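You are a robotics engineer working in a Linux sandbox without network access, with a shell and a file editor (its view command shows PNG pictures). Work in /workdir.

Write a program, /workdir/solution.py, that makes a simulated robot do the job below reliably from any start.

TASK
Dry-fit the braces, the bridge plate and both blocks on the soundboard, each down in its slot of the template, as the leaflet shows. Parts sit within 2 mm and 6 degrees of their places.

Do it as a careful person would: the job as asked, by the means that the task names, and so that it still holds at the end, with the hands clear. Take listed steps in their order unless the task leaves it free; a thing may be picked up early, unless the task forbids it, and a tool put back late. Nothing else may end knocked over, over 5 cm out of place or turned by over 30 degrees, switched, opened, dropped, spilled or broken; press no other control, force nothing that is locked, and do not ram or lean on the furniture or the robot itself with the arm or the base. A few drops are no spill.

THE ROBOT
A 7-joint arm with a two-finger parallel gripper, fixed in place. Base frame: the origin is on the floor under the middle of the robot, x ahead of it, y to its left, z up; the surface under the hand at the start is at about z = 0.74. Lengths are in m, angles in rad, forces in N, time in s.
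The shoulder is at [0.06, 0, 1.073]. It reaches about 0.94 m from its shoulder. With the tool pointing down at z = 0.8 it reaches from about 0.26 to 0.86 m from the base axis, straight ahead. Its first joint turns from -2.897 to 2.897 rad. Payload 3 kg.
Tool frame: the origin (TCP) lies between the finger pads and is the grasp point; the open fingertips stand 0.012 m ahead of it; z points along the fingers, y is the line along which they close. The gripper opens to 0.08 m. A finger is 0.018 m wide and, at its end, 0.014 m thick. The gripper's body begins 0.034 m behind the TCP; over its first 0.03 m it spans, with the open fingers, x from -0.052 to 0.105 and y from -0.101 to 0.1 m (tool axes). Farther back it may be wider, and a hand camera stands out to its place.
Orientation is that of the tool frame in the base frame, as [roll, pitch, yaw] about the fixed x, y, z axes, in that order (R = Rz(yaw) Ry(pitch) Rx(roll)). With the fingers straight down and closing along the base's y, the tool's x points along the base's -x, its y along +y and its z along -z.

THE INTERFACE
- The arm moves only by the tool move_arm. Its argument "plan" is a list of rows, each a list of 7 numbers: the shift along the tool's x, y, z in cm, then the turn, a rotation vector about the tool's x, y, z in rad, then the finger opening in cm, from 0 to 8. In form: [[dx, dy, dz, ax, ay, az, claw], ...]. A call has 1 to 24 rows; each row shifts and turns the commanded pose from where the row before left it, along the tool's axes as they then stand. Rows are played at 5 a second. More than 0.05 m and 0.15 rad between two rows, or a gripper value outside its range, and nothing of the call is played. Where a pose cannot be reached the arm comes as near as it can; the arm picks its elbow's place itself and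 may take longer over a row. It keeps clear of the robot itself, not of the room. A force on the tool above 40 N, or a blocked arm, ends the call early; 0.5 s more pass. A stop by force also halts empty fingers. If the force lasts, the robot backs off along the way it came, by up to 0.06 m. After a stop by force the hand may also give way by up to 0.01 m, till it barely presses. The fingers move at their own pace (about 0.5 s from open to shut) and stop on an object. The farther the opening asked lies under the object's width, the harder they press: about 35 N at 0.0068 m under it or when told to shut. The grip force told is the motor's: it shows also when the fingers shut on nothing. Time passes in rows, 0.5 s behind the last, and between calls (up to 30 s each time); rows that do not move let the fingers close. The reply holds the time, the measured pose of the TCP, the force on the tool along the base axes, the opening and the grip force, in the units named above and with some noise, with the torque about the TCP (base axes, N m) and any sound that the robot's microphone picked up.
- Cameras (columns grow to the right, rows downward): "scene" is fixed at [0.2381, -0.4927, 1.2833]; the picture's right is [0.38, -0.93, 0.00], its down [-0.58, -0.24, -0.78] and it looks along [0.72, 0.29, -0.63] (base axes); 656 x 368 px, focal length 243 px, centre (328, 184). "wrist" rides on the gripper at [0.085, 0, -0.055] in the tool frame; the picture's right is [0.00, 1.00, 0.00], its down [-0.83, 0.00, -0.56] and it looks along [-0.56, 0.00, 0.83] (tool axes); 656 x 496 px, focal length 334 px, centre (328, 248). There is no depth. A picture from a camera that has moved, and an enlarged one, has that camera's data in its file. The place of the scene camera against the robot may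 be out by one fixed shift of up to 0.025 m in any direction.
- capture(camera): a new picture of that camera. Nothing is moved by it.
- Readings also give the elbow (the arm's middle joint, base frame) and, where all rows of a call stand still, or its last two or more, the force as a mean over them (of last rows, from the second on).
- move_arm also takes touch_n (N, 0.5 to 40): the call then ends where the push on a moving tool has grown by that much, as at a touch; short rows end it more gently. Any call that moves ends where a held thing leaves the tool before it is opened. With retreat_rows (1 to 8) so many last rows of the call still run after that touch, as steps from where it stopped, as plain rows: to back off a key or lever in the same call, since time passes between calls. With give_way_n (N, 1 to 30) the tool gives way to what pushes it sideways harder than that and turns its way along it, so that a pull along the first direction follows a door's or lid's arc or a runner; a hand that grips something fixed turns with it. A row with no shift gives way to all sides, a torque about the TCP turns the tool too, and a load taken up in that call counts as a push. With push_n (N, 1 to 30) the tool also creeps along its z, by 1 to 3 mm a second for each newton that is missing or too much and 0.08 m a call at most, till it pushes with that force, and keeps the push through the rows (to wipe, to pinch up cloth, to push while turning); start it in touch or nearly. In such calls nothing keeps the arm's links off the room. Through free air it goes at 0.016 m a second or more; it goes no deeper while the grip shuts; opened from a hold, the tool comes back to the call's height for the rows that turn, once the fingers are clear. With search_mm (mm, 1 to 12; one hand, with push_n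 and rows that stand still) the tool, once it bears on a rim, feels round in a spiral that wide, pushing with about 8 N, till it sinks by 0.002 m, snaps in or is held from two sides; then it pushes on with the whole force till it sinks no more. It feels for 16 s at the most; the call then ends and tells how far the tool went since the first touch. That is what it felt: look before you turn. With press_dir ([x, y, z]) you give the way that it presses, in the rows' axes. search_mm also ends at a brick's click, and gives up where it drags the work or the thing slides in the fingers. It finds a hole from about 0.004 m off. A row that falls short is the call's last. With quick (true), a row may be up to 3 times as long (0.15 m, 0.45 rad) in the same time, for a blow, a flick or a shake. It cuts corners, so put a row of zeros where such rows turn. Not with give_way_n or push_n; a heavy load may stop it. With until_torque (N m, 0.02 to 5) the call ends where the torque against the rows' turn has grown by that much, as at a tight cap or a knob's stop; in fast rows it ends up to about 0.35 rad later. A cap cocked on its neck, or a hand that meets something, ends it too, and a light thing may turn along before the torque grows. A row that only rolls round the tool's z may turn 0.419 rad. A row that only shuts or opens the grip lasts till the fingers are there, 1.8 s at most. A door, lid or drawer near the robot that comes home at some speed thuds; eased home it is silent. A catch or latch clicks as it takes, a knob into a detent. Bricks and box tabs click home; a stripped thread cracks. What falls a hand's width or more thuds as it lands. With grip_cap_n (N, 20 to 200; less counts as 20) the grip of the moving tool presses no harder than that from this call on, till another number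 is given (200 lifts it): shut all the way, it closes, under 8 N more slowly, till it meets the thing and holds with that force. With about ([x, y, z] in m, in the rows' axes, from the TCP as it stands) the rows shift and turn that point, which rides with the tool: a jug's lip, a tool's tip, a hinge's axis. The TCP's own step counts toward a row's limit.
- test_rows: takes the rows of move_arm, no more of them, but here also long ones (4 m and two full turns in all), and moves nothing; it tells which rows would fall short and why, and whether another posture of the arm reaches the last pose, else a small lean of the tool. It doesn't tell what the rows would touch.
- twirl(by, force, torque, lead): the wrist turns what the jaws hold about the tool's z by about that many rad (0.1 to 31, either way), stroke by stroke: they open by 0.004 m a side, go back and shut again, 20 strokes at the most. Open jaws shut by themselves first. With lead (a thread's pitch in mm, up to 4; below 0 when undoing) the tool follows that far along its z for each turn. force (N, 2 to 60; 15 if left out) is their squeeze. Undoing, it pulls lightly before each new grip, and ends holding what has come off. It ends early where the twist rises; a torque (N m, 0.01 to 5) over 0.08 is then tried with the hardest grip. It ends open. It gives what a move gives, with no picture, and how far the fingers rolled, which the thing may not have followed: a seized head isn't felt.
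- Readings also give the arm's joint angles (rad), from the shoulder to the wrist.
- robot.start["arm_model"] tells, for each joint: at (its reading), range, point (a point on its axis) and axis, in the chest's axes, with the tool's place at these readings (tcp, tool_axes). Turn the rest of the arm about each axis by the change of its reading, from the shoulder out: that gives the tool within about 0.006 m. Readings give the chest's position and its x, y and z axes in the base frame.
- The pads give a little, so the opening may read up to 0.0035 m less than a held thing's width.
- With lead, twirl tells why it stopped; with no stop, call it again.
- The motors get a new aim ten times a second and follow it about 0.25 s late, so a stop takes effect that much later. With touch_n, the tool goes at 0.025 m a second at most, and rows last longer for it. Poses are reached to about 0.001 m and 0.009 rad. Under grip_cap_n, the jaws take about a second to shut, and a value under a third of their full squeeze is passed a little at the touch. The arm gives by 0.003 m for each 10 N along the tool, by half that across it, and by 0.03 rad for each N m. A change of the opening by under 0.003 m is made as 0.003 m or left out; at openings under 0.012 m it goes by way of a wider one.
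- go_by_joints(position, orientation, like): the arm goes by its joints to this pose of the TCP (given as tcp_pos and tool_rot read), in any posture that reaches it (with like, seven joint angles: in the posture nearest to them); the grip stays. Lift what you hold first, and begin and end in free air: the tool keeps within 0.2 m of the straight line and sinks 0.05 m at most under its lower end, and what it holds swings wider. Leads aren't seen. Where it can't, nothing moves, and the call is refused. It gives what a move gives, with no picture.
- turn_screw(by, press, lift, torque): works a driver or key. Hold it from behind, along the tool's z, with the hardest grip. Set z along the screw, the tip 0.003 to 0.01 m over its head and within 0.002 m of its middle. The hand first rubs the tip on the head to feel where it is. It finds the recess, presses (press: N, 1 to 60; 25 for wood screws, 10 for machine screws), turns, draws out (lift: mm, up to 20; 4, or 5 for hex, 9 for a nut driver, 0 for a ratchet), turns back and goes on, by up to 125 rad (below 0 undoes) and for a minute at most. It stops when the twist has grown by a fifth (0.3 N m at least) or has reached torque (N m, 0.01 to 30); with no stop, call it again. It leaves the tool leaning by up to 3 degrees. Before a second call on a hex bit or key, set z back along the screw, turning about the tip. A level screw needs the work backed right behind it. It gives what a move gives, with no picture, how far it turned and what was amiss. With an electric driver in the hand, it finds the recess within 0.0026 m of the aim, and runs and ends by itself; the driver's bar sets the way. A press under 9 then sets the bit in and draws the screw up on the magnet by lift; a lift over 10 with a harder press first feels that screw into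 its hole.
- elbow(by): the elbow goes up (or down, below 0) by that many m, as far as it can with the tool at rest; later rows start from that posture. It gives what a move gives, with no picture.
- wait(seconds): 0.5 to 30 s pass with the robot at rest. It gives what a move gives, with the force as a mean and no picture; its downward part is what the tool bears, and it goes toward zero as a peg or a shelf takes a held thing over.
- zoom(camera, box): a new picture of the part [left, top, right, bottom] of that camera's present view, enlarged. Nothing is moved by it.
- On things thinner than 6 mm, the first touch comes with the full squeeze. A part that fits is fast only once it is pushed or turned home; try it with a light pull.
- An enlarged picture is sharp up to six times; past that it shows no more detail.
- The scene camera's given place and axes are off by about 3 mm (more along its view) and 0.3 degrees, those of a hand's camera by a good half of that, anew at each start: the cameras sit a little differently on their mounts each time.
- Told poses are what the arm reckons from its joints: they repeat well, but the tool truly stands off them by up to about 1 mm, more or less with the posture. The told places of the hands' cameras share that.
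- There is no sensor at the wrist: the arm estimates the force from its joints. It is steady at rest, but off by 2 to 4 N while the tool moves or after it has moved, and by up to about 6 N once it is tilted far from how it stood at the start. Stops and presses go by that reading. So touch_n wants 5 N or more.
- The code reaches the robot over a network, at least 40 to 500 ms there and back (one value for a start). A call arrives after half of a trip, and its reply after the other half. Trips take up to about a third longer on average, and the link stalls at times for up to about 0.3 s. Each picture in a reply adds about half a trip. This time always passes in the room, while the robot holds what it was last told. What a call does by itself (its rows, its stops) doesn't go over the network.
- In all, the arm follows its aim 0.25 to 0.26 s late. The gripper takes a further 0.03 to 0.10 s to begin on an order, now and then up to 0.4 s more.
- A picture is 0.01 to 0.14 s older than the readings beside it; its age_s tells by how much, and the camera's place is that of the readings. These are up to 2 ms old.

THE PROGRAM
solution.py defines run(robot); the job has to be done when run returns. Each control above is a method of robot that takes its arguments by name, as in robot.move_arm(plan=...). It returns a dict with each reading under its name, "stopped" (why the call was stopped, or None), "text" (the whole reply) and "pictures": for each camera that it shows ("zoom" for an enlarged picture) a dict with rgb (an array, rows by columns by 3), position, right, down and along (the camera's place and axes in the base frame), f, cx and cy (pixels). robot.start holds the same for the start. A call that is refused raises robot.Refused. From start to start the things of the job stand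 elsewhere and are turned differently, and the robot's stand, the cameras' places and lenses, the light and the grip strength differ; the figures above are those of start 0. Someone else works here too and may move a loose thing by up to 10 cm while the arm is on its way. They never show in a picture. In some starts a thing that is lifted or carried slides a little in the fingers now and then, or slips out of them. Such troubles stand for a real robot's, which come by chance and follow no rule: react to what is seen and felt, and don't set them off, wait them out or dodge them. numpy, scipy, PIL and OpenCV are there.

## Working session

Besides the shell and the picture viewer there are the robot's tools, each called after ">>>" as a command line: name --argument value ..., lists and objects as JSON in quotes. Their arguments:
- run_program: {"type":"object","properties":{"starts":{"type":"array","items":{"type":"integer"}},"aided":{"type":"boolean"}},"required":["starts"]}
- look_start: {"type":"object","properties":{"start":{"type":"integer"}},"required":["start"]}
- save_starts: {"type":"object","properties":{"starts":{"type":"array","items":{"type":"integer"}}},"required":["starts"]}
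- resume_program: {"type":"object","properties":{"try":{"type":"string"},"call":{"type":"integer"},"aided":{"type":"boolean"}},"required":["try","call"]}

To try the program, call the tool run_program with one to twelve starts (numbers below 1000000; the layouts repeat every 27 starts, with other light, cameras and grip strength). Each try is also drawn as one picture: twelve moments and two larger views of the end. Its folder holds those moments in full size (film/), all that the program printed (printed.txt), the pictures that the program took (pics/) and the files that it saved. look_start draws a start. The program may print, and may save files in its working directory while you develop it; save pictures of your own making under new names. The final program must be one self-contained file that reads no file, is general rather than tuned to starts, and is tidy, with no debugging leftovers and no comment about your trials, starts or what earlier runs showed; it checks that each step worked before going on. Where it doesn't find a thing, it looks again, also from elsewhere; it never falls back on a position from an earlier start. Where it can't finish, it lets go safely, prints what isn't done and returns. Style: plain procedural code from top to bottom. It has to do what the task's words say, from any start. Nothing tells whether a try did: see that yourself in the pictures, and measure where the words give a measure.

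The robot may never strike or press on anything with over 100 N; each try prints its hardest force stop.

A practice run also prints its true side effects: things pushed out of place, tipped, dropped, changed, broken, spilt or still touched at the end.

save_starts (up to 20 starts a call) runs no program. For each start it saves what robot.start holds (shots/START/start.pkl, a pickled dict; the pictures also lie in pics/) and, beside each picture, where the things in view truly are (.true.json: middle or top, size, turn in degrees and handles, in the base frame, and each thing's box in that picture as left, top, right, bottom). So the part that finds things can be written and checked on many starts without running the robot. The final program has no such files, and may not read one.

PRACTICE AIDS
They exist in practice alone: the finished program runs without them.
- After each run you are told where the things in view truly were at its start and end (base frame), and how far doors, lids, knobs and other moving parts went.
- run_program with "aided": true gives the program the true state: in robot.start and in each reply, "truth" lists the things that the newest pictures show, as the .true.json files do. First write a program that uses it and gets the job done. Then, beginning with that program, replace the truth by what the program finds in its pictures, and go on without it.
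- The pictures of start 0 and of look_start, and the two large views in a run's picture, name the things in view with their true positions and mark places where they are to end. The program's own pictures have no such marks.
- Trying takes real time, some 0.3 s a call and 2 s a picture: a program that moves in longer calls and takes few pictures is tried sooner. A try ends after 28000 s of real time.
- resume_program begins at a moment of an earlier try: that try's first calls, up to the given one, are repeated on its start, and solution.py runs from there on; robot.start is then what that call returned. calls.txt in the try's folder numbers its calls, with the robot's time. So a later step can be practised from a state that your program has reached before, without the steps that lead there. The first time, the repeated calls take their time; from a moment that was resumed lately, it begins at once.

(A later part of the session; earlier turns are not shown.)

```bash
cd /workdir && wc -l src/*.py && cat src/a_const.py src/b_geom.py src/c_pic.py
```

```text
   91 src/a_const.py
   86 src/b_geom.py
  106 src/c_pic.py
   49 src/d_board.py
  178 src/d_parts.py
  136 src/e_move.py
   64 src/f_cal.py
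  111 src/g_plan.py
  110 src/h_hand.py
  125 src/i_job.py
 1056 total
"""Dry-fit the braces, the bridge plate and the blocks of a guitar top in their template.

Everything is found with the wrist camera. Poses are 4x4 matrices in the base frame. The board's
frame lies on the soundboard at the crossing of the X brace, with y toward the tail. A part's frame
lies in the middle of its underside, with x along it. A "stance" is the hand's x, y, z, heading and
lean; at lean 0 the fingers point down, and the camera rides behind them and looks along the heading.
"""
from dataclasses import dataclass
from types import SimpleNamespace

import cv2
import numpy as np
from scipy.ndimage import gaussian_filter1d
from scipy.optimize import least_squares
from scipy.spatial.transform import Rotation

MM = 0.001
DEG = np.pi / 180

# The parts: length, width and height in mm. The notches of the cross braces lie toward their +x.
SIZES = {
    "cross brace": (255, 8, 15), "lower cross brace": (255, 8, 15), "upper cross brace": (255, 8, 15),
    "long tone bar": (165, 7, 13), "short tone bar": (120, 7, 13), "finger brace": (48, 7, 12),
    "transverse bar": (180, 11, 15), "cedar brace": (36, 10, 11),
    "bridge plate": (152, 30, 3), "neck block": (58, 30, 68), "tail block": (58, 18, 68),
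}
PLATE_OUTLINE = [(76, 15), (-76, 15), (-76, 12), (-49, -15), (49, -15), (76, 12)]
PALE_WOOD = ("cross brace", "long tone bar", "short tone bar", "finger brace", "transverse bar", "bridge plate")
RED_WOOD = ("cedar brace", "neck block", "tail block")
NOTCH_AT = 42.5 * MM
RISER = 13 * MM                 # the plate waits on a strip of this height
RISER_SPAN = [(-56, 56), (-15, 17), (-13, 0)]

# The template's slots in the leaflet's order: part, x and y in mm, direction in degrees.
SLOTS = [
    ("bridge plate", 0, 77, 0),
    ("lower cross brace", -30.05, 30.05, -45), ("upper cross brace", 30.05, 30.05, -135),
    ("long tone bar", 5, 126, 13), ("short tone bar", -24, 154, 13),
    ("finger brace", 107.83, 61.87, -45), ("finger brace", 79.55, 33.59, -45), ("finger brace", 51.27, 5.3, -45),
    ("finger brace", -51.27, 5.3, 45), ("finger brace", -79.55, 33.59, 45), ("finger brace", -107.83, 61.87, 45),
    ("transverse bar", 0, -122, 0),
    ("cedar brace", 52, -91, 90), ("cedar brace", -52, -91, 90),
    ("cedar brace", 57, -153, 0), ("cedar brace", -57, -153, 0),
    ("neck block", 0, -172, 0), ("tail block", 0, 207, 0),
]
TEMPLATE = 3 * MM               # thickness of the template
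BOARD = 21 * MM                 # height of the soundboard's face over the bench
LINE_OUT = 1.68 * MM            # a dark line runs this far outside each part's place
BOARD_SPAN = [(-157, 157), (-210, 241), (-21, 3)]
BODY = [(25, -187), (63, -175), (83, -165), (98, -150), (104, -135), (106, -115), (103, -95), (96, -75),
        (89, -55), (88, -41), (91, -25), (101, -5), (116, 15), (129, 35), (137, 55), (142, 75), (143.5, 105),
        (139, 135), (131, 155), (117, 175), (94, 195), (72, 205), (45, 213), (0, 218)]
SOUNDHOLE = (0, -72, 35)

# The hand, in the tool frame.
TIP = 12 * MM
CAMERA_AT = np.array([85, 0, -55]) * MM
CAMERA_TILT = 0.597
FINGER_SHAPE = [        # convex pieces, in mm, with y from the pad's face
    [(x, y, z) for x in (-9.6, 9.6) for y, z in ((0.5, 11), (11, 12), (0.5, -4), (15, -7))],
    [(x, y, z) for x, y, z in [(11, 7, -4), (11, 15, -4), (13, 10, -34), (13, 28, -22), (13, 28, -34)]
     for x in (-x, x)],
]
HAND_SPANS = [          # boxes in mm: body, camera, its bracket, connector, flange, wrist
    [(-22, 22), (-102, 102), (-60, -33)], [(-32, 32), (-104, 104), (-105, -52)],
    [(75, 117), (-22, 22), (-100, -51)], [(0, 100), (-22, 22), (-110, -66)],
    [(-55, 0), (-20, 20), (-88, -47)], [(-46, 46), (-46, 46), (-260, -100)],
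]
WRIST_BACK, WRIST_ASIDE, ARM_REACH = 0.207, 0.088, 0.709
TWIST_RANGE = (-110 * DEG, 200 * DEG)

# What the hand keeps out of, in the board's frame, in mm: the wall beyond the tail, the back wall,
# the pedal board with its pedals, and the leaflet, which leans back from behind the board.
FURNITURE = [
    [(-700, 500), (620, 700), (-21, 900)], [(420, 500), (-1200, 700), (-21, 900)],
    [(80, 230), (-1200, -494), (-21, 10)], [(81, 230), (-1200, -502), (-21, 85)],
]
LEAFLET_FOOT, LEAFLET_LEAN, LEAFLET_SPAN = 178 * MM, 28 * DEG, [(0, 60), (-290, 370), (0, 310)]

CELL = 1.5 * MM         # grid of the views from above
RESTING = [5 * MM, 5 * MM, 0.2 * MM, 1e-4, 1e-4, 0.1]       # how far a first guess of a pose may be off
IN_HAND = [3 * MM, MM, 0.02 * MM, 1e-4, 1e-4, 0.01]
SLID = [15 * MM, MM, 5 * MM, 0.002, 0.15, 0.01]
SEATED = [2 * MM, 2 * MM, 1.5 * MM, 0.002, 0.02, 0.03]
HOVER = 55 * MM
IN_VIEW = 81 * MM       # the camera sees the end of a held part up to this far behind the fingers

# Views of the bench: the point looked at in the board's frame and its distance in mm, heading and tilt in degrees.
SURVEY = [(0, -350, 360, -90, 15), (0, 420, 340, 90, 25), (-220, -100, 330, 0, 10), (170, -350, 280, -20, 25),
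          (-120, -420, 280, 0, 10), (100, 400, 340, 20, 15), (-200, 300, 340, 0, 10), (150, -420, 260, -90, 30),
          (200, -300, 300, 140, 5), (0, 480, 260, 90, 15)]


# ---------------------------------------------------------------- geometry

def frame(position=(0, 0, 0), turn=(0, 0, 0)):
    """The pose with this position and this rotation vector."""
    pose = np.eye(4)
    pose[:3, :3] = cv2.Rodrigues(np.array(turn, float))[0]
    pose[:3, 3] = position
    return pose


def inverse(pose):
    return np.linalg.inv(pose)


def apply(pose, points):
    return np.asarray(points, float) @ pose[:3, :3].T + pose[:3, 3]


def heading(pose):
    return np.arctan2(pose[1, 0], pose[0, 0])


def wrap(angle):
    return (angle + np.pi) % (2 * np.pi) - np.pi


def tool_pose(stance):
    return frame(stance[:3], (0, 0, stance[3])) @ frame(turn=(0, np.pi - stance[4], 0))


def stance_of(pose):
    """The stance nearest to a tool pose, with the heading on the turn that the last joint can make."""
    middle = np.arctan2(pose[1, 3], pose[0, 3]) + 45 * DEG
    yaw = middle + wrap(np.arctan2(-pose[0, 1], pose[1, 1]) - middle)
    lean = np.arctan2(pose[:2, 2] @ [np.cos(yaw), np.sin(yaw)], -pose[2, 2])
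    return np.r_[pose[:3, 3], yaw, lean]


def span_corners(span):
    return np.array([(x, y, z) for x in span[0] for y in span[1] for z in span[2]]) * MM


def footprint(kind):
    """The outline of a part's underside, counter-clockwise."""
    length, width, _ = SIZES[kind]
    if kind == "bridge plate":
        return np.array(PLATE_OUTLINE) * MM
    return np.array([(length, width), (-length, width), (-length, -width), (length, -width)]) * MM / 2


def corners(kind):
    """The corners of a part. Braces have tapered ends and bevelled tops."""
    length, width, height = SIZES[kind]
    if kind == "bridge plate" or "block" in kind:
        return np.array([(x, y, z) for x, y in footprint(kind) for z in (0, height * MM)])
    side = width / 2
    return np.array([(end * x, flank * y, z) for end in (-1, 1) for flank in (-1, 1)
                     for x, top in ((length / 2, 4.4), (length / 2 - min(45, 0.255 * length), height))
                     for y, z in ((side, 0), (side, top - 1.5), (side - 1.2, top))]) * MM


def slot_pose(slot):
    """Where a slot's part belongs, in the board's frame."""
    return frame((slot[1] * MM, slot[2] * MM, 0), (0, 0, slot[3] * DEG))


def template_lines():
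    """Points on the template's dark lines, and the lines' directions, in the board's frame."""
    outlines = [apply(slot_pose(s), np.pad(footprint(s[0]), ((0, 0), (0, 1))))[:, :2] for s in SLOTS]
    points, directions = [], []
    for outline in outlines:
        others = [(o / MM).astype(np.float32) for o in outlines if o is not outline]
        for a, b in zip(outline, np.roll(outline, -1, 0)):
            length = np.linalg.norm(b - a)
            along = (b - a) / length
            for s in np.linspace(MM, length - MM, max(3, int(length / (3 * MM)))):
                p = a + s * along + LINE_OUT * np.array([along[1], -along[0]])
                if all(cv2.pointPolygonTest(o, tuple(p / MM), True) < -4 for o in others):
                    points.append((*p, TEMPLATE))
                    directions.append((*along, 0))
    return np.array(points), np.array(directions)


LINE_POINTS, LINE_DIRECTIONS = template_lines()


# ---------------------------------------------------------------- pictures

def develop(job, shot):
    """A wrist picture with its corrected camera, its colours and the pixels that the fingers leave free."""
    told = frame(shot["position"])
    left, _, right = np.linalg.svd(np.column_stack([shot["right"], shot["down"], shot["along"]]))
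    told[:3, :3] = left @ right
    rgb = shot["rgb"].astype(np.float32) * job.white
    light = cv2.GaussianBlur(rgb.sum(2), (0, 0), 0.8) + 20
    pic = SimpleNamespace(told=told, camera=told @ job.mount, f=shot["f"], centre=np.array([shot["cx"], shot["cy"]]),
                          rgb=rgb, light=light, chroma=(rgb[..., 0] - rgb[..., 2]) / light, tool=job.tool)
    half = job.opening / MM / 2
    fingers = [apply(job.tool, np.array([(x, side * (half + y), z) for x, y, z in piece]) * MM)
               for side in (-1, 1) for piece in FINGER_SHAPE]
    pic.free = ~cover(pic, fingers, 3)
    return pic


def snap(job):
    return develop(job, job.robot.capture(camera="wrist")["pictures"]["wrist"])


def project(pic, points):
    local = apply(inverse(pic.camera), points)
    return local[..., :2] / np.maximum(local[..., 2:], 5 * MM) * pic.f + pic.centre


def cast(pic, points, height):
    """Where the camera's rays through these points meet a level plane."""
    eye = pic.camera[:3, 3]
    rays = points - eye
    return eye + rays * (height - eye[2]) / np.minimum(rays[..., 2:], -MM)


def sample(image, pixels):
    """The image's values at these pixel places; 0 outside of it."""
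    at = np.clip(pixels, -9, 9999).astype(np.float32).reshape(len(pixels), -1, 2) - 0.5
    values = cv2.remap(image.astype(np.float32, copy=False), at, None, cv2.INTER_LINEAR)
    return values.reshape(pixels.shape[:-1] + image.shape[2:])


def paint(mask, outlines, grow=0):
    """Fill the convex hull of each set of pixel places, grown by some pixels."""
    for outline in outlines:
        hull = cv2.convexHull(np.round((np.clip(outline, -3000, 3000) - 0.5) * 8).astype(np.int32))
        cv2.fillConvexPoly(mask, hull, 1, shift=3)
        if grow:
            cv2.polylines(mask, [hull], True, 1, 2 * grow, shift=3)
    return mask


def cover(pic, bodies, grow=0):
    """The pixels that convex bodies hide."""
    return paint(np.zeros(pic.chroma.shape, np.uint8), [project(pic, b) for b in bodies], grow) > 0


def from_above(pic, image, corner, cells, cell):
    """The image as it lies on a level plane: columns along x and rows along y from a corner."""
    x, y = np.meshgrid(np.arange(cells[0]) + 0.5, np.arange(cells[1]) + 0.5)
    return sample(image, project(pic, corner + cell * np.dstack([x, y, 0 * x])))


def search_across(pic, image, points, directions, reach, order):
    """Look across model lines for the strongest fall (order 1) or dark line (order 2) of an image.

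    Gives the search directions, the offsets in pixels, and the values before, at and behind each find.
    """
    pixels = project(pic, points)
    tangent = project(pic, points + MM * directions) - pixels
    normals = tangent[:, ::-1] * (1, -1) / (np.linalg.norm(tangent, axis=1, keepdims=True) + 1e-9)
    span = np.clip(reach * pic.f / np.linalg.norm(points - pic.camera[:3, 3], axis=1), 2, 60)[:, None]
    steps = np.arange(-span.max() - 5, span.max() + 5, 0.25)
    profile = sample(image, pixels[:, None] + steps[:, None] * normals[:, None])
    response = gaussian_filter1d(profile, 4.5, axis=1, order=order) * (-1) ** order
    best = np.argmax(np.where(abs(steps) <= span, response * (1 - 0.4 * (steps / span) ** 2), -np.inf), 1)
    rows = np.arange(len(best))
    low, peak, high = (response[rows, best + k] for k in (-1, 0, 1))
    between = np.clip((low - high) / (2 * np.minimum(low - 2 * peak + high, -1e-9)), -1, 1)
    return normals, steps[best] + 0.25 * between, [profile[rows, best + k] for k in (-12, 0, 12)]


def fit_pose(pic, pose, spread, reaches, measure):
    """Move a pose till a model's lines lie on what measure(pose, reach) finds in the picture.

    spread tells how far it may be off in each of its own six freedoms. Gives the pose and the
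    remaining miss, in pixels, of each model point in view (infinite where nothing was found).
    """
    change, miss = np.zeros(6), np.zeros(0)
    for reach in reaches:
        now = pose @ frame(change[:3], change[3:])
        points, normals, offsets, found = measure(now, reach)
        if found.sum() < 4:
            return now, np.full(len(points), np.inf)
        pixels = project(pic, apply(now, points))
        slopes = np.column_stack([((project(pic, apply(now @ frame(e[:3], e[3:]), points)) - pixels) * normals).sum(1)
                                  for e in np.eye(6) * 1e-5]) / 1e-5
        step = np.zeros(6)
        for scale in np.geomspace(max(2, reach * 1500), max(0.5, reach * 300), 5):
            weights = found / (1 + ((offsets - slopes @ step) / scale) ** 2)
            step = np.linalg.solve(slopes.T * weights @ slopes + np.diag(np.power(spread, -2.0)),
                                   slopes.T * weights @ offsets - change / np.square(spread))
        change += step
        miss = np.where(found, abs(offsets - slopes @ step), np.inf)
    return pose @ frame(change[:3], change[3:]), miss
```

```bash
cd /workdir && cat src/d_board.py src/d_parts.py
```

```text
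# ---------------------------------------------------------------- finding the template

def match_soundboard(pic, around, radius, turns, cell):
    """Find the pale guitar outline near a point. Gives the board's pose and how well it matches."""
    count = int(2 * (radius + 0.26) / cell)
    corner = around - (count * cell / 2, count * cell / 2, 0)
    seen = from_above(pic, pic.free, corner, (count, count), cell) > 0.99
    light = np.log(from_above(pic, pic.rgb[..., 1], corner, (count, count), cell) + 10)
    light = (light - light[seen].mean()) * seen if seen.any() else 0 * light
    seen, size = seen.astype(np.float32), int(0.52 / cell)
    outline = np.array([(x, y, 0) for x, y in BODY] + [(-x, y, 0) for x, y in BODY[::-1]]) * MM
    best = (-1, None)
    for turn in turns:
        turned = frame((size / 2 * cell, size / 2 * cell, 0), (0, 0, turn))
        body = np.zeros((size, size), np.float32)
        cv2.fillPoly(body, [np.int32((apply(turned, outline)[:, :2] / cell - 0.5) * 8)], 1, shift=3)
        rim = cv2.dilate(body, np.ones((int(0.02 / cell) | 1,) * 2))
        hole = np.int32((apply(turned, np.r_[SOUNDHOLE[:2], 0] * MM)[:2] / cell - 0.5) * 8)
        cv2.circle(body, tuple(map(int, hole)), int(SOUNDHOLE[2] * MM / cell * 8), 0, -1, shift=3)
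        n, n_body, total, total_body, squares = (
            cv2.matchTemplate(image, kernel, cv2.TM_CCORR)
            for image, kernel in ((seen, rim), (seen, body), (light, rim), (light, body), (light ** 2, rim)))
        n = np.maximum(n, 1)
        variances = (squares - total ** 2 / n) * (n_body - n_body ** 2 / n)
        score = (total_body - total * n_body / n) / np.sqrt(np.maximum(variances, 1)) * (n > 0.45 * rim.sum())
        _, value, _, at = cv2.minMaxLoc(score)
        if value > best[0]:
            best = (value, frame(corner + cell * np.array([*at, 0])) @ turned)
    return best[::-1]


def fit_template(pic, board, hidden, spread, reaches):
    """Fit the template's dark lines. Gives the board's pose and how many line points agree with it."""
    light = np.log(pic.rgb[..., 0] + 10)
    pixels = project(pic, apply(board, LINE_POINTS))
    view = sample(pic.free & ~hidden, pixels[:, None] + [(-6, -6), (6, 6), (0, 0)]).min(1) > 0.99
    points, directions = LINE_POINTS[view], LINE_DIRECTIONS[view]
    if len(points) < 20:
        return board, 0

    def measure(pose, reach):
        normals, offsets, (before, line, behind) = search_across(
            pic, light, apply(pose, points), directions @ pose[:3, :3].T, reach, 2)
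        return points, normals, offsets, np.minimum(before, behind) - line > 0.04

    pose, miss = fit_pose(pic, board, spread, reaches, measure)
    return pose, int((miss < 0.7).sum())


# ---------------------------------------------------------------- finding the parts

@dataclass(eq=False)
class Part:
    kind: str
    pose: np.ndarray
    slot: tuple = None      # the slot that it sits in
    seen: object = None     # the last picture that showed it


def body(part):
    return apply(part.pose, corners(part.kind))


def outline_points(pic, kind, pose):
    """Points along a part's outline in the picture and the outline's directions, in the part's frame."""
    shape = corners(kind)
    pixels = project(pic, apply(pose, shape))
    hull = cv2.convexHull(pixels.astype(np.float32), returnPoints=False).ravel()
    points, directions = [], []
    for a, b in zip(hull, np.roll(hull, -1)):
        edge = shape[b] - shape[a]
        count = int(min(np.linalg.norm(pixels[b] - pixels[a]) / 2.5, np.linalg.norm(edge) / MM, 40) + 0.7)
        points += [shape[a] + (k + 0.5) / count * edge for k in range(count)]
        directions += [edge / np.linalg.norm(edge)] * count
    return np.reshape(points, (-1, 3)), np.reshape(directions, (-1, 3))


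def wood_edges(pic, points, directions, reach):
    """Where the wood ends across these outline points: the normals, the offsets, and whether it ends there at all."""
    normals, offsets, (inside, _, outside) = search_across(pic, pic.chroma, points, directions, reach, 1)
    # Colour bleeds into shadows, so the edge is set where the wood's share of the light is half.
    at = project(pic, points)[:, None] + (offsets[:, None] + np.arange(-3, 3.1, 0.5))[..., None] * normals[:, None]
    wood = (sample(pic.chroma, at) - outside[:, None]) * sample(pic.light, at)
    offsets += np.clip(wood / np.maximum(wood[:, :1], 1), 0, 1).sum(1) / 2 - 3.25
    return normals, offsets, (inside - outside > 0.04) & (inside > 0.08)


def fit_part(pic, kind, pose, hidden, spread, reaches):
    """Fit a part's outline to the edges of the wood's colour.

    Gives the pose, the share of the outline that is in view, and the share of that which agrees.
    """
    clear = cv2.erode((pic.free & ~hidden).astype(np.float32), np.ones((3, 3)), borderValue=0)
    share = [0.0]

    def measure(now, reach):
        points, directions = outline_points(pic, kind, now)
        view = sample(clear, project(pic, apply(now, points))) > 0.99 if len(points) else np.zeros(0, bool)
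        if not view.any():
            return points[view], None, None, view[view]
        share[0] = view.mean()
        return points[view], *wood_edges(pic, apply(now, points[view]), directions[view] @ now[:3, :3].T, reach)

    pose, miss = fit_pose(pic, pose, spread, reaches, measure)
    allowed = 1.2 + 0.4 * MM * pic.f / np.linalg.norm(pose[:3, 3] - pic.camera[:3, 3])
    return pose, share[0], (miss < allowed).mean() if len(miss) else 0.0


def wood_pixels(pic, red):
    """The pixels with the colour of the red or of the pale woods."""
    r, g, b = cv2.split(cv2.GaussianBlur(pic.rgb, (0, 0), 1))
    hue = (r - g) / np.maximum(r - b, 1)
    low, high = (0.56, 0.88) if red else (0.2, 0.56)
    return (pic.chroma > 0.09) & (hue > low) & (hue < high)


def best_matches(pic, blob, seen, corner, kinds):
    """The kinds and poses whose outlines cover most of a patch of wood and least else, seen from above."""
    cells = np.argwhere(blob)[:, ::-1]
    low, high = np.maximum(cells.min(0) - 12, 0), cells.max(0) + 13
    window = np.s_[low[1]:high[1], low[0]:high[0]]
    worth = np.where(blob[window], 1, -1.0 * seen[window]).astype(np.float32)
    middle = corner + CELL * np.r_[cells.mean(0), 0]
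    best = {}
    for kind in kinds:
        length, shape, plate = SIZES[kind][0] * MM, corners(kind), kind == "bridge plate"
        foot = corner[2] + RISER * plate
        waist = foot + SIZES[kind][2] * MM / 2
        for yaw in np.arange(0, 2 * np.pi if plate else np.pi, 5 * MM / length):
            if np.ptp(cells @ [np.cos(yaw), np.sin(yaw)]) * CELL < 0.75 * length:
                continue
            pose = frame((*cast(pic, middle, waist)[:2], foot), (0, 0, yaw))
            outline = cast(pic, apply(pose, shape), corner[2])[:, :2]
            width, height = np.int32(np.ptp(outline, axis=0) / CELL) + 1
            if height > worth.shape[0] or width > worth.shape[1]:
                continue
            mask = paint(np.zeros((height, width), np.float32), [(outline - outline.min(0)) / CELL])
            _, score, _, at = cv2.minMaxLoc(cv2.matchTemplate(worth, mask, cv2.TM_CCORR))
            if score > max(best.get(kind, [0])[0], 0.3 * mask.sum()):
                shift = corner[:2] + (low + at) * CELL - outline.min(0)
                pose[:2, 3] = cast(pic, middle + (*shift, 0), waist)[:2]
                best[kind] = (score, kind, pose)
    ranked = sorted(best.values(), key=lambda b: -b[0])
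    return [b[1:] for b in ranked if b[0] > 0.75 * ranked[0][0]]


def end_signs(pic, kind, pose, hidden):
    """For both ends of a part: 1 if the wood ends there, -1 if it doesn't, 0 if that can't be seen."""
    length, _, height = np.array(SIZES[kind]) * MM
    side = 10 * MM * (kind == "bridge plate")
    spots = np.array([[(end * (length / 2 + past), side, min(height, 4 * MM)) for past in (-6 * MM, 6 * MM)]
                      for end in (-1, 1)])
    pixels = project(pic, apply(pose, spots))
    seen = sample(pic.free & ~hidden, pixels).min(1) > 0.99
    inside, beyond = sample(pic.chroma, pixels).T
    beyond *= ~(sample(cover(pic, [apply(pose, corners(kind))], 2), pixels[:, 1]) > 0)
    return seen * np.where(inside > beyond + 0.04, 1, -1)


def unsearched(job):
    """The places where wood colours say nothing of loose parts: the board, the leaflet and the riser."""
    spans = [(job.board, BOARD_SPAN), (job.board, [(150, 400), (-200, 220), (-21, -20)])]
    if job.riser is not None:
        spans.append((job.riser, RISER_SPAN))
    return [apply(pose, span_corners(span)) for pose, span in spans]


def find_new_parts(job, pic):
    """Explain the wood on the bench that no known part accounts for."""
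    corner, cells = apply(job.board, (0, 0, -BOARD)) - (0.38, 0.55, 0), (int(0.72 / CELL), int(1.15 / CELL))
    hidden = cover(pic, unsearched(job) + [body(p) for p in job.parts], 2)
    rows, columns = np.indices(hidden.shape)
    rays = np.dstack([columns - pic.centre[0], rows - pic.centre[1], 0 * rows + pic.f]) @ pic.camera[:3, :3].T
    steep = rays[..., 2] < -0.5 * np.linalg.norm(rays, axis=2)
    for kinds in (RED_WOOD, PALE_WOOD):
        seen = from_above(pic, pic.free & steep & ~hidden, corner, cells, CELL) > 0.99
        wood = seen & (from_above(pic, wood_pixels(pic, kinds is RED_WOOD), corner, cells, CELL) > 0.5)
        count, labels = cv2.connectedComponents(cv2.dilate(np.uint8(wood), np.ones((3, 3))))
        for label in np.flatnonzero(np.bincount(labels[wood], minlength=count) > 80):
            blob = wood & (labels == label)
            for _ in range(4):
                guesses = best_matches(pic, blob, seen, corner, kinds) if blob.sum() > 80 else []
                if not guesses:
                    break
                fits = [(kind, *fit_part(pic, kind, pose, hidden, RESTING, [6 * MM, 4 * MM, 2 * MM, 2 * MM]))
                        for kind, pose in guesses]
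                kind, pose, share, agree = max(fits, key=lambda f: f[3] + 0.1 * (f is fits[0]))
                outline = cover(pic, [apply(pose, corners(kind))], 2)
                blob &= from_above(pic, outline, corner, cells, CELL) == 0
                whole = share > 0.8 if "block" in kind else end_signs(pic, kind, pose, hidden).min() > 0
                if whole and share > 0.6 and agree > 0.7:
                    job.parts.append(Part(kind, pose, seen=pic))
                    hidden |= outline


def update_parts(job, pic):
    """Check the loose parts that a picture shows well, forget those that are gone and add new ones."""
    for part in [p for p in job.parts if p.slot is None and p is not job.held]:
        ray = part.pose[:3, 3] - pic.camera[:3, 3]
        if ray[2] > -0.4 * np.linalg.norm(ray) or apply(inverse(pic.camera), body(part))[:, 2].min() < 15 * MM:
            continue
        others = [body(p) for p in job.parts if p is not part]
        hidden = cover(pic, [apply(job.board, span_corners(BOARD_SPAN))] + others, 2)
        pose, share, agree = fit_part(pic, part.kind, part.pose, hidden, RESTING, [4 * MM, 2 * MM, 1.5 * MM])
        if share < 0.35:
            continue
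        if agree < 0.55 or ("block" not in part.kind and end_signs(pic, part.kind, pose, hidden).min() < 0):
            job.parts = [p for p in job.parts if p is not part]
        elif agree > 0.7:
            part.pose, part.seen = pose, pic
    find_new_parts(job, pic)


def notch_side(pic, part):
    """A cross brace's kind and the end (1 or -1) that its notch lies toward, or None if that isn't clear."""
    _, width, height = np.array(SIZES[part.kind]) * MM
    near = np.sign(apply(inverse(part.pose), pic.camera[:3, 3])[1]) * width / 2
    colour, left = pic.rgb[..., 0] - pic.rgb[..., 2], {}
    for kind, y, z in (("lower cross brace", -near, 0.72 * height), ("upper cross brace", near, 0.25 * height)):
        for end in (1, -1):
            spots = [(end * NOTCH_AT + x * MM, y, z) for x in (-1.5, 0, 1.5, -14, -10, 10, 14)]
            values = sample(colour, project(pic, apply(part.pose, spots)))
            left[kind, end] = values[:3].mean() / max(np.median(values[3:]), 1)
    first, second = sorted(left, key=left.get)[:2]
    return first if left[first] < 0.55 and left[second] > left[first] + 0.25 else None
```

```bash
cd /workdir && cat src/e_move.py src/f_cal.py src/g_plan.py
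```

```text
# ---------------------------------------------------------------- room for the hand

def box(pose, span):
    """A box as its middle's pose and its half sizes."""
    span = np.array(span) * MM
    return pose @ frame(span.mean(1)), (span[:, 1] - span[:, 0]) / 2


def part_box(kind, pose):
    length, width, height = SIZES[kind]
    return box(pose, [(-length / 2, length / 2), (-width / 2, width / 2), (0, height)])


def hand_boxes(opening):
    half = opening / MM / 2
    fingers = [[(-x, x), sorted((side * (half + inner), side * (half + outer))), heights]
               for x, inner, outer, heights in ((9.5, 0, 14, (-7, 12)), (12, 4, 27, (-34, -7))) for side in (-1, 1)]
    return [box(np.eye(4), span) for span in fingers + HAND_SPANS]


def fixed_boxes(job):
    leaflet = job.board @ frame((LEAFLET_FOOT, 0, -BOARD), (0, LEAFLET_LEAN, 0))
    bench = [(-900, 500), (-1200, 700), (-90, -BOARD / MM)]
    boxes = [box(job.board, span) for span in [bench, BOARD_SPAN] + FURNITURE] + [box(leaflet, LEAFLET_SPAN)]
    return boxes if job.riser is None else boxes + [box(job.riser, RISER_SPAN)]


def gaps(tools, riders, obstacles):
    """The gap between each obstacle and the boxes that ride on the tool, for each tool pose."""
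    mine = (np.array(tools)[:, None] @ np.array([b[0] for b in riders]))[:, :, None]
    relative = inverse(np.array([b[0] for b in obstacles])) @ mine
    turn, shift = relative[..., :3, :3], relative[..., :3, 3]
    own, other = np.array([b[1] for b in riders])[:, None], np.array([b[1] for b in obstacles])
    base, columns = np.eye(3), np.moveaxis(turn, -1, 0)
    widest = np.full(shift.shape[:-1], -np.inf)
    for axis in [*base, *columns, *(np.cross(b, c) for b in base for c in columns)]:
        axis = np.broadcast_to(axis, shift.shape)
        norm = np.linalg.norm(axis, axis=-1)
        room = (abs((axis * shift).sum(-1)) - (abs(axis) * other).sum(-1)
                - (abs(np.einsum("...i,...ij->...j", axis, turn)) * own).sum(-1))
        widest = np.maximum(widest, np.where(norm > 0.05, room / np.maximum(norm, 0.05), -np.inf))
    return widest.min(1)


def in_reach(job, stance):
    x, y, z = apply(inverse(tool_pose(stance)), job.shoulder)
    facing = stance[3] - np.arctan2(stance[1], stance[0] - job.shoulder[0])
    twist = facing + wrap(np.arctan2(y, x) - facing)
    return (np.hypot(np.hypot(x, y) - WRIST_ASIDE, z + WRIST_BACK) < ARM_REACH
            and np.hypot(*stance[:2]) > 0.32 and TWIST_RANGE[0] < twist < TWIST_RANGE[1])


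# ---------------------------------------------------------------- moving

def note(job, reply):
    job.tool = frame(reply["tcp_pos"], Rotation.from_euler("xyz", reply["tool_rot"]).as_rotvec())
    job.opening = reply["opening"]


def between(start, waypoints, step, turn_step):
    """Stances along straight lines through the waypoints."""
    stances = []
    for goal in waypoints:
        count = max(1, np.linalg.norm(goal[:3] - start[:3]) / step, np.linalg.norm(goal[3:] - start[3:]) / turn_step)
        stances.extend(np.linspace(start, goal, int(np.ceil(count - 1e-6)) + 1)[1:])
        start = goal
    return stances


def move(job, waypoints, step=35 * MM, **options):
    """Move through the waypoints. Tells whether the hand got to the end without a stop."""
    stances = between(job.stance, waypoints, step, 0.13)
    for first in range(0, len(stances), 24):
        poses = [job.aim] + [tool_pose(s) for s in stances[first:first + 24]]
        shifts = [inverse(a) @ b for a, b in zip(poses, poses[1:])]
        rows = [[*map(float, s[:3, 3] * 100), *map(float, Rotation.from_matrix(s[:3, :3]).as_rotvec()), job.claw * 100]
                for s in shifts]
        reply = job.robot.move_arm(plan=rows, **options)
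        note(job, reply)
        lag = inverse(poses[-1]) @ job.tool
        turn = Rotation.from_matrix(lag[:3, :3]).as_rotvec()
        if reply["stopped"] or np.linalg.norm(lag[:3, 3]) > 6 * MM or np.linalg.norm(turn) > 0.05:
            job.aim, job.stance = job.tool, stance_of(job.tool)
            return False
        # The rows are relative, so the aim is kept from drifting away from the readings.
        job.aim, job.stance = poses[-1] @ frame(0.2 * lag[:3, 3], 0.2 * turn), stances[first:first + 24][-1]
    return True


def raised(stance, by):
    return stance + (0, 0, by, 0, 0)


def set_claw(job, opening):
    job.claw = float(opening)
    move(job, [job.stance])


def travel(job, goal):
    """Go up, across and down to a stance, by the lowest way that is clear for the hand and what it holds."""
    riders = hand_boxes(max(job.opening, job.claw))
    if job.held:
        riders.append(part_box(job.held.kind, job.grip))
    obstacles = fixed_boxes(job) + [part_box(p.kind, p.pose) for p in job.parts if p is not job.held]
    start, best = job.stance, (-np.inf, None)
    for rise in (0, 15, 30, 50, 80, 120, 170):
        for inward in (0, 0.1, 0.2):
            ends = np.array([start, goal])
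            ends[:, 2] = max(start[2], goal[2]) + rise * MM
            way = [ends[0], ends.mean(0) - (inward, 0, 0, 0, 0), ends[1]]
            stances = [ends[0]] + between(ends[0], way[1:], 20 * MM, 0.1)
            room = gaps([tool_pose(s) for s in stances], riders, obstacles).min()
            best = max(best, (room - (not all(in_reach(job, s) for s in stances[1:])), way), key=lambda b: b[0])
            if best[0] > 10 * MM:
                return move(job, best[1] + [goal])
    return best[0] > 0 and move(job, best[1] + [goal])


def view_stance(point, distance, yaw, tilt):
    """The stance from which the camera looks at a point, along a heading and tilted up from straight down."""
    stance = np.r_[0, 0, 0, yaw, tilt - CAMERA_TILT]
    along = np.array([np.sin(tilt) * np.cos(yaw), np.sin(tilt) * np.sin(yaw), -np.cos(tilt)])
    stance[:3] = point - distance * along - apply(tool_pose(stance), CAMERA_AT)
    return stance_of(tool_pose(stance))


def look_at(job, point, distance, yaw, tilt):
    """A picture of a point, taken from as near to the wanted view as the arm reaches."""
    job.claw = 0.08
    for turn, extra in [(t, e) for t in (0, 0.5, -0.5, 1, -1, 2, -2) for e in (0, 0.2, 0.4)]:
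        stance = view_stance(point, distance, yaw + turn, tilt + extra)
        if in_reach(job, stance) and travel(job, stance):
            break
    return snap(job)


# ---------------------------------------------------------------- getting ready

def find_board(job):
    """Find the template: in the first picture, or else from high above other places."""
    pic = develop(job, job.robot.start["pictures"]["wrist"])
    for y in (0, -0.25, 0.25, None):
        board, score = match_soundboard(pic, np.array([0.6, 0, 0.74 + BOARD]), 0.35, np.arange(60) * 6 * DEG, 6 * MM)
        board, score = match_soundboard(pic, board[:3, 3], 0.02, heading(board) + np.arange(-5, 6) * DEG, 2 * MM)
        board, count = fit_template(pic, board, ~pic.free, [5 * MM] * 3 + [0.005, 0.005, 0.02], [3 * MM, 2 * MM, MM, MM])
        if score > 0.6 and count > 300:
            job.board = frame(board[:3, 3], (0, 0, heading(board)))
            return True
        if y is not None:
            move(job, [view_stance(np.array([0.6, y, 0.74]), 0.4, 0, 0.4)])
            pic = snap(job)
    return False


def calibrate(job):
    """Feel the template's height, then find the camera's mounting error and the light's colour."""
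    spot = np.r_[apply(job.board, (0, 35 * MM, TEMPLATE + TIP)), heading(job.board), 0]
    job.claw = 0
    if not (travel(job, raised(spot, 30 * MM)) and move(job, [raised(spot, 10 * MM)], 5 * MM, touch_n=6)):
        return False
    if move(job, [raised(spot, -12 * MM)], MM, touch_n=5):
        return False
    note(job, job.robot.wait(seconds=0.5))
    job.board[2, 3] = job.tool[2, 3] - TIP - TEMPLATE
    move(job, [raised(job.stance, 40 * MM)])

    views, bench = [], []
    around = np.array([(x, y, -BOARD) for x in np.arange(-0.35, 0.15, 0.01) for y in np.arange(-0.5, 0.5, 0.01)
                       if x < -0.19 or abs(y) > 0.28])
    for yaw in (90, 0, -90):
        pic = look_at(job, job.board[:3, 3], 0.2, heading(job.board) + yaw * DEG, CAMERA_TILT)
        board, count = fit_template(pic, job.board, ~pic.free, [5 * MM] * 3 + [0.01] * 3, [4 * MM, 3 * MM, 2 * MM, MM, MM])
        if count > 300:
            views.append((pic.told, inverse(pic.camera) @ board))
        pixels = project(pic, apply(job.board, around))
        bench.extend(sample(pic.rgb, pixels)[sample(pic.free, pixels) > 0.99])
    if len(views) < 2:
        return False
    marks = np.array([(x, y, 0) for x in (-0.06, 0.06) for y in (-0.06, 0.06)])

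    def misfit(x):
        places = apply(job.board @ frame((*x[6:8], 0), (0, 0, x[8])), marks)
        errors = [apply(told @ frame(x[:3], x[3:6]) @ seen, marks) - places for told, seen in views]
        return np.r_[np.ravel(errors) / (0.5 * MM), x[:3] / (3 * MM), x[3:6] / 0.004]

    x = least_squares(misfit, np.zeros(9)).x
    job.mount, job.board = frame(x[:3], x[3:6]), job.board @ frame((*x[6:8], 0), (0, 0, x[8]))
    job.white = np.float32(1 / np.median(bench / (np.mean(bench, 1, keepdims=True) + 1e-3), 0))
    return True


def new_job(robot):
    job = SimpleNamespace(robot=robot, mount=np.eye(4), white=np.ones(3, np.float32), parts=[], held=None, grip=None,
                          board=None, riser=None, claw=0.08)
    note(job, robot.start)
    job.aim, job.stance = job.tool, stance_of(job.tool)
    job.shoulder = np.add(robot.start["chest position"], robot.start["arm_model"]["point"][1])
    return job


# ---------------------------------------------------------------- choosing grasps

def holds(kind):
    """The ways to hold a part: the tool's pose in the part's frame, the width held and a cost."""
    length, width, height = SIZES[kind]
    if "block" in kind:
        places = [(s, yaw, width) for s in (0, -10, 10, -19, 19) for yaw in (0, 180)] + [(0, 90, length), (0, -90, length)]
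    else:
        most = 42 if kind == "bridge plate" else length / 2 - min(45, 0.255 * length) * 0.7
        offsets = np.linspace(-most, most, 2 * int(min(most / 3, 12)) + 1)
        places = [(s, yaw, width) for s in offsets for yaw in (0, 180)]
    for s, yaw, held in places:
        for lean in np.array([0, -8, 8, -16, 16, -24, 24, 30, -32, -40]) * DEG:
            steep = abs(lean) < 0.2
            heights = [40] if "block" in kind else [-0.3, -3] if kind == "bridge plate" else [4.8 if steep else 2]
            for tips in heights:
                hold = tool_pose(np.r_[s * MM, 0, tips * MM + 9 * MM * abs(np.sin(lean)), yaw * DEG, lean])
                cost = abs(lean) / 0.15 + abs(s) / (0.25 * length) + 2 * (held != width) - (tips < -1)
                yield hold @ frame((0, 0, -TIP)), held * MM, cost, steep and tips > -1


def hand_gaps(job, stances, opening, part):
    """How near the hand comes to the fixed things and to each other part, in each stance."""
    tools, riders = [tool_pose(s) for s in stances], hand_boxes(opening)
    bench, board, *others = fixed_boxes(job)
    tips, rest = riders[:2], riders[2:]
    fixed = gaps(tools, rest, [bench, board] + others).min(1)
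    beside_board = gaps([np.eye(4)], [part_box(part.kind, part.pose)], [board])[0, 0] > 4 * MM
    fixed = np.minimum(fixed, gaps(tools, tips, others + [board] * bool(beside_board)).min(1))
    near = [p for p in job.parts if p is not part and np.linalg.norm(p.pose[:2, 3] - part.pose[:2, 3]) < 0.35]
    return fixed, gaps(tools, riders, [part_box(p.kind, p.pose) for p in near] + [bench])[:, :-1], near


def squeeze_cost(gap):
    return np.where(gap > 1.5 * MM, np.maximum(0, 7 * MM - gap) / MM, np.inf)


def pick_options(job, part):
    """All grasps of a part that the arm reaches, with their costs and the parts that are in their way."""
    options = []
    plate = part.kind == "bridge plate"
    skews = (0, -12, 12, -24, 24) if plate else (0, -20, 20, -40, 40) if SIZES[part.kind][0] < 50 else (0,)
    on_rest = plate and part.pose[2, 3] - job.board[2, 3] + BOARD > RISER / 2 and job.riser is None
    for hold, width, cost, fits in holds(part.kind):
        if plate and not on_rest and not fits:
            continue
        for skew in np.array(skews) * DEG:
            rest = part.pose @ frame((hold[0, 3], 0, 0), (0, 0, skew)) @ frame((-hold[0, 3], 0, 0))
            stance = stance_of(rest @ hold)
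            if in_reach(job, stance) and in_reach(job, raised(stance, HOVER)):
                opening = width / np.cos(skew) + 19 * MM * abs(np.tan(skew)) + 8 * MM
                options.append(SimpleNamespace(part=part, hold=hold, width=width, opening=opening, stance=stance,
                                               rest=rest, goal=None, fits=fits and not (plate and skew),
                                               cost=cost + abs(skew) / 0.12))
    for opening in {o.opening for o in options}:
        group = [o for o in options if o.opening == opening]
        fixed, loose, near = hand_gaps(job, [o.stance for o in group], opening, part)
        for option, to_fixed, to_loose in zip(group, fixed, loose):
            option.blockers = [p for p, gap in zip(near, to_loose) if gap <= 1.5 * MM]
            option.cost += squeeze_cost(min([to_fixed, *to_loose[to_loose > 1.5 * MM]]))
    return sorted((o for o in options if np.isfinite(o.cost)), key=lambda o: o.cost)


def slot_goals(job, slot):
    """The poses that a slot's part may end in."""
    pose = job.board @ slot_pose(slot)
    one_way = slot[0] == "bridge plate" or "cross" in slot[0]
    return [pose] if one_way else [pose, pose @ frame(turn=(0, 0, np.pi))]


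def plan_fitting(job, options, slot):
    """Give each grasp the goal to which it can take its part straight away, if any, and add the cost of that."""
    extra = np.full(len(options), np.inf)
    for goal in slot_goals(job, slot):
        stances = [stance_of(goal @ option.hold) for option in options]
        usable = [i for i, stance in enumerate(stances) if options[i].fits and in_reach(job, stance)
                  and apply(inverse(options[i].hold), corners(slot[0]))[:, 0].max() < IN_VIEW]
        for width in {options[i].width for i in usable}:
            group = [i for i in usable if options[i].width == width][:80]
            ghost = Part(slot[0], goal)
            fixed, loose, _ = hand_gaps(job, [stances[i] for i in group], width + 6 * MM, ghost)
            for i, gap in zip(group, np.column_stack([fixed, loose]).min(1)):
                cost = squeeze_cost(gap + MM) + abs(stances[i][3] - options[i].stance[3]) / 3
                if cost < extra[i]:
                    extra[i], options[i].goal = cost, goal
    for option, cost in zip(options, extra):
        option.cost += cost if option.goal is not None else 30 if slot[0] == "bridge plate" else 12


def plan_parking(job, option):
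    """A free place on the bench for a part, where it is easy to take and in nothing's way."""
    kind, bench = option.part.kind, job.board[2, 3] - BOARD
    obstacles = fixed_boxes(job)[1:] + [part_box(p.kind, p.pose) for p in job.parts if p is not option.part]
    places = []
    for x in np.arange(-0.27, 0.1, 0.03):
        for y in np.arange(-0.44, 0.5, 0.04):
            for turn in (0, np.pi / 2, np.pi):
                pose = frame(apply(job.board, (x, y, -BOARD)), (0, 0, heading(job.board) + turn))
                if in_reach(job, stance_of(pose @ option.hold)):
                    places.append(pose)
    if not places:
        return None
    room = gaps(places, [part_box(kind, np.eye(4))], obstacles).min(1)
    hand = gaps([p @ option.hold for p in places], hand_boxes(option.opening), obstacles).min(1)
    wanted = 0.04 + SIZES[kind][2] * MM
    away = [np.linalg.norm(p[:2, 3] - option.part.pose[:2, 3]) for p in places]
    turned = [abs(stance_of(p @ option.hold)[3] - option.stance[3]) for p in places]
    score = np.minimum(room, wanted) - 0.02 * np.array(away) - 0.004 * np.array(turned) - (hand < 10 * MM)
    return places[np.argmax(score)] if score.max() > 0 else None
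```

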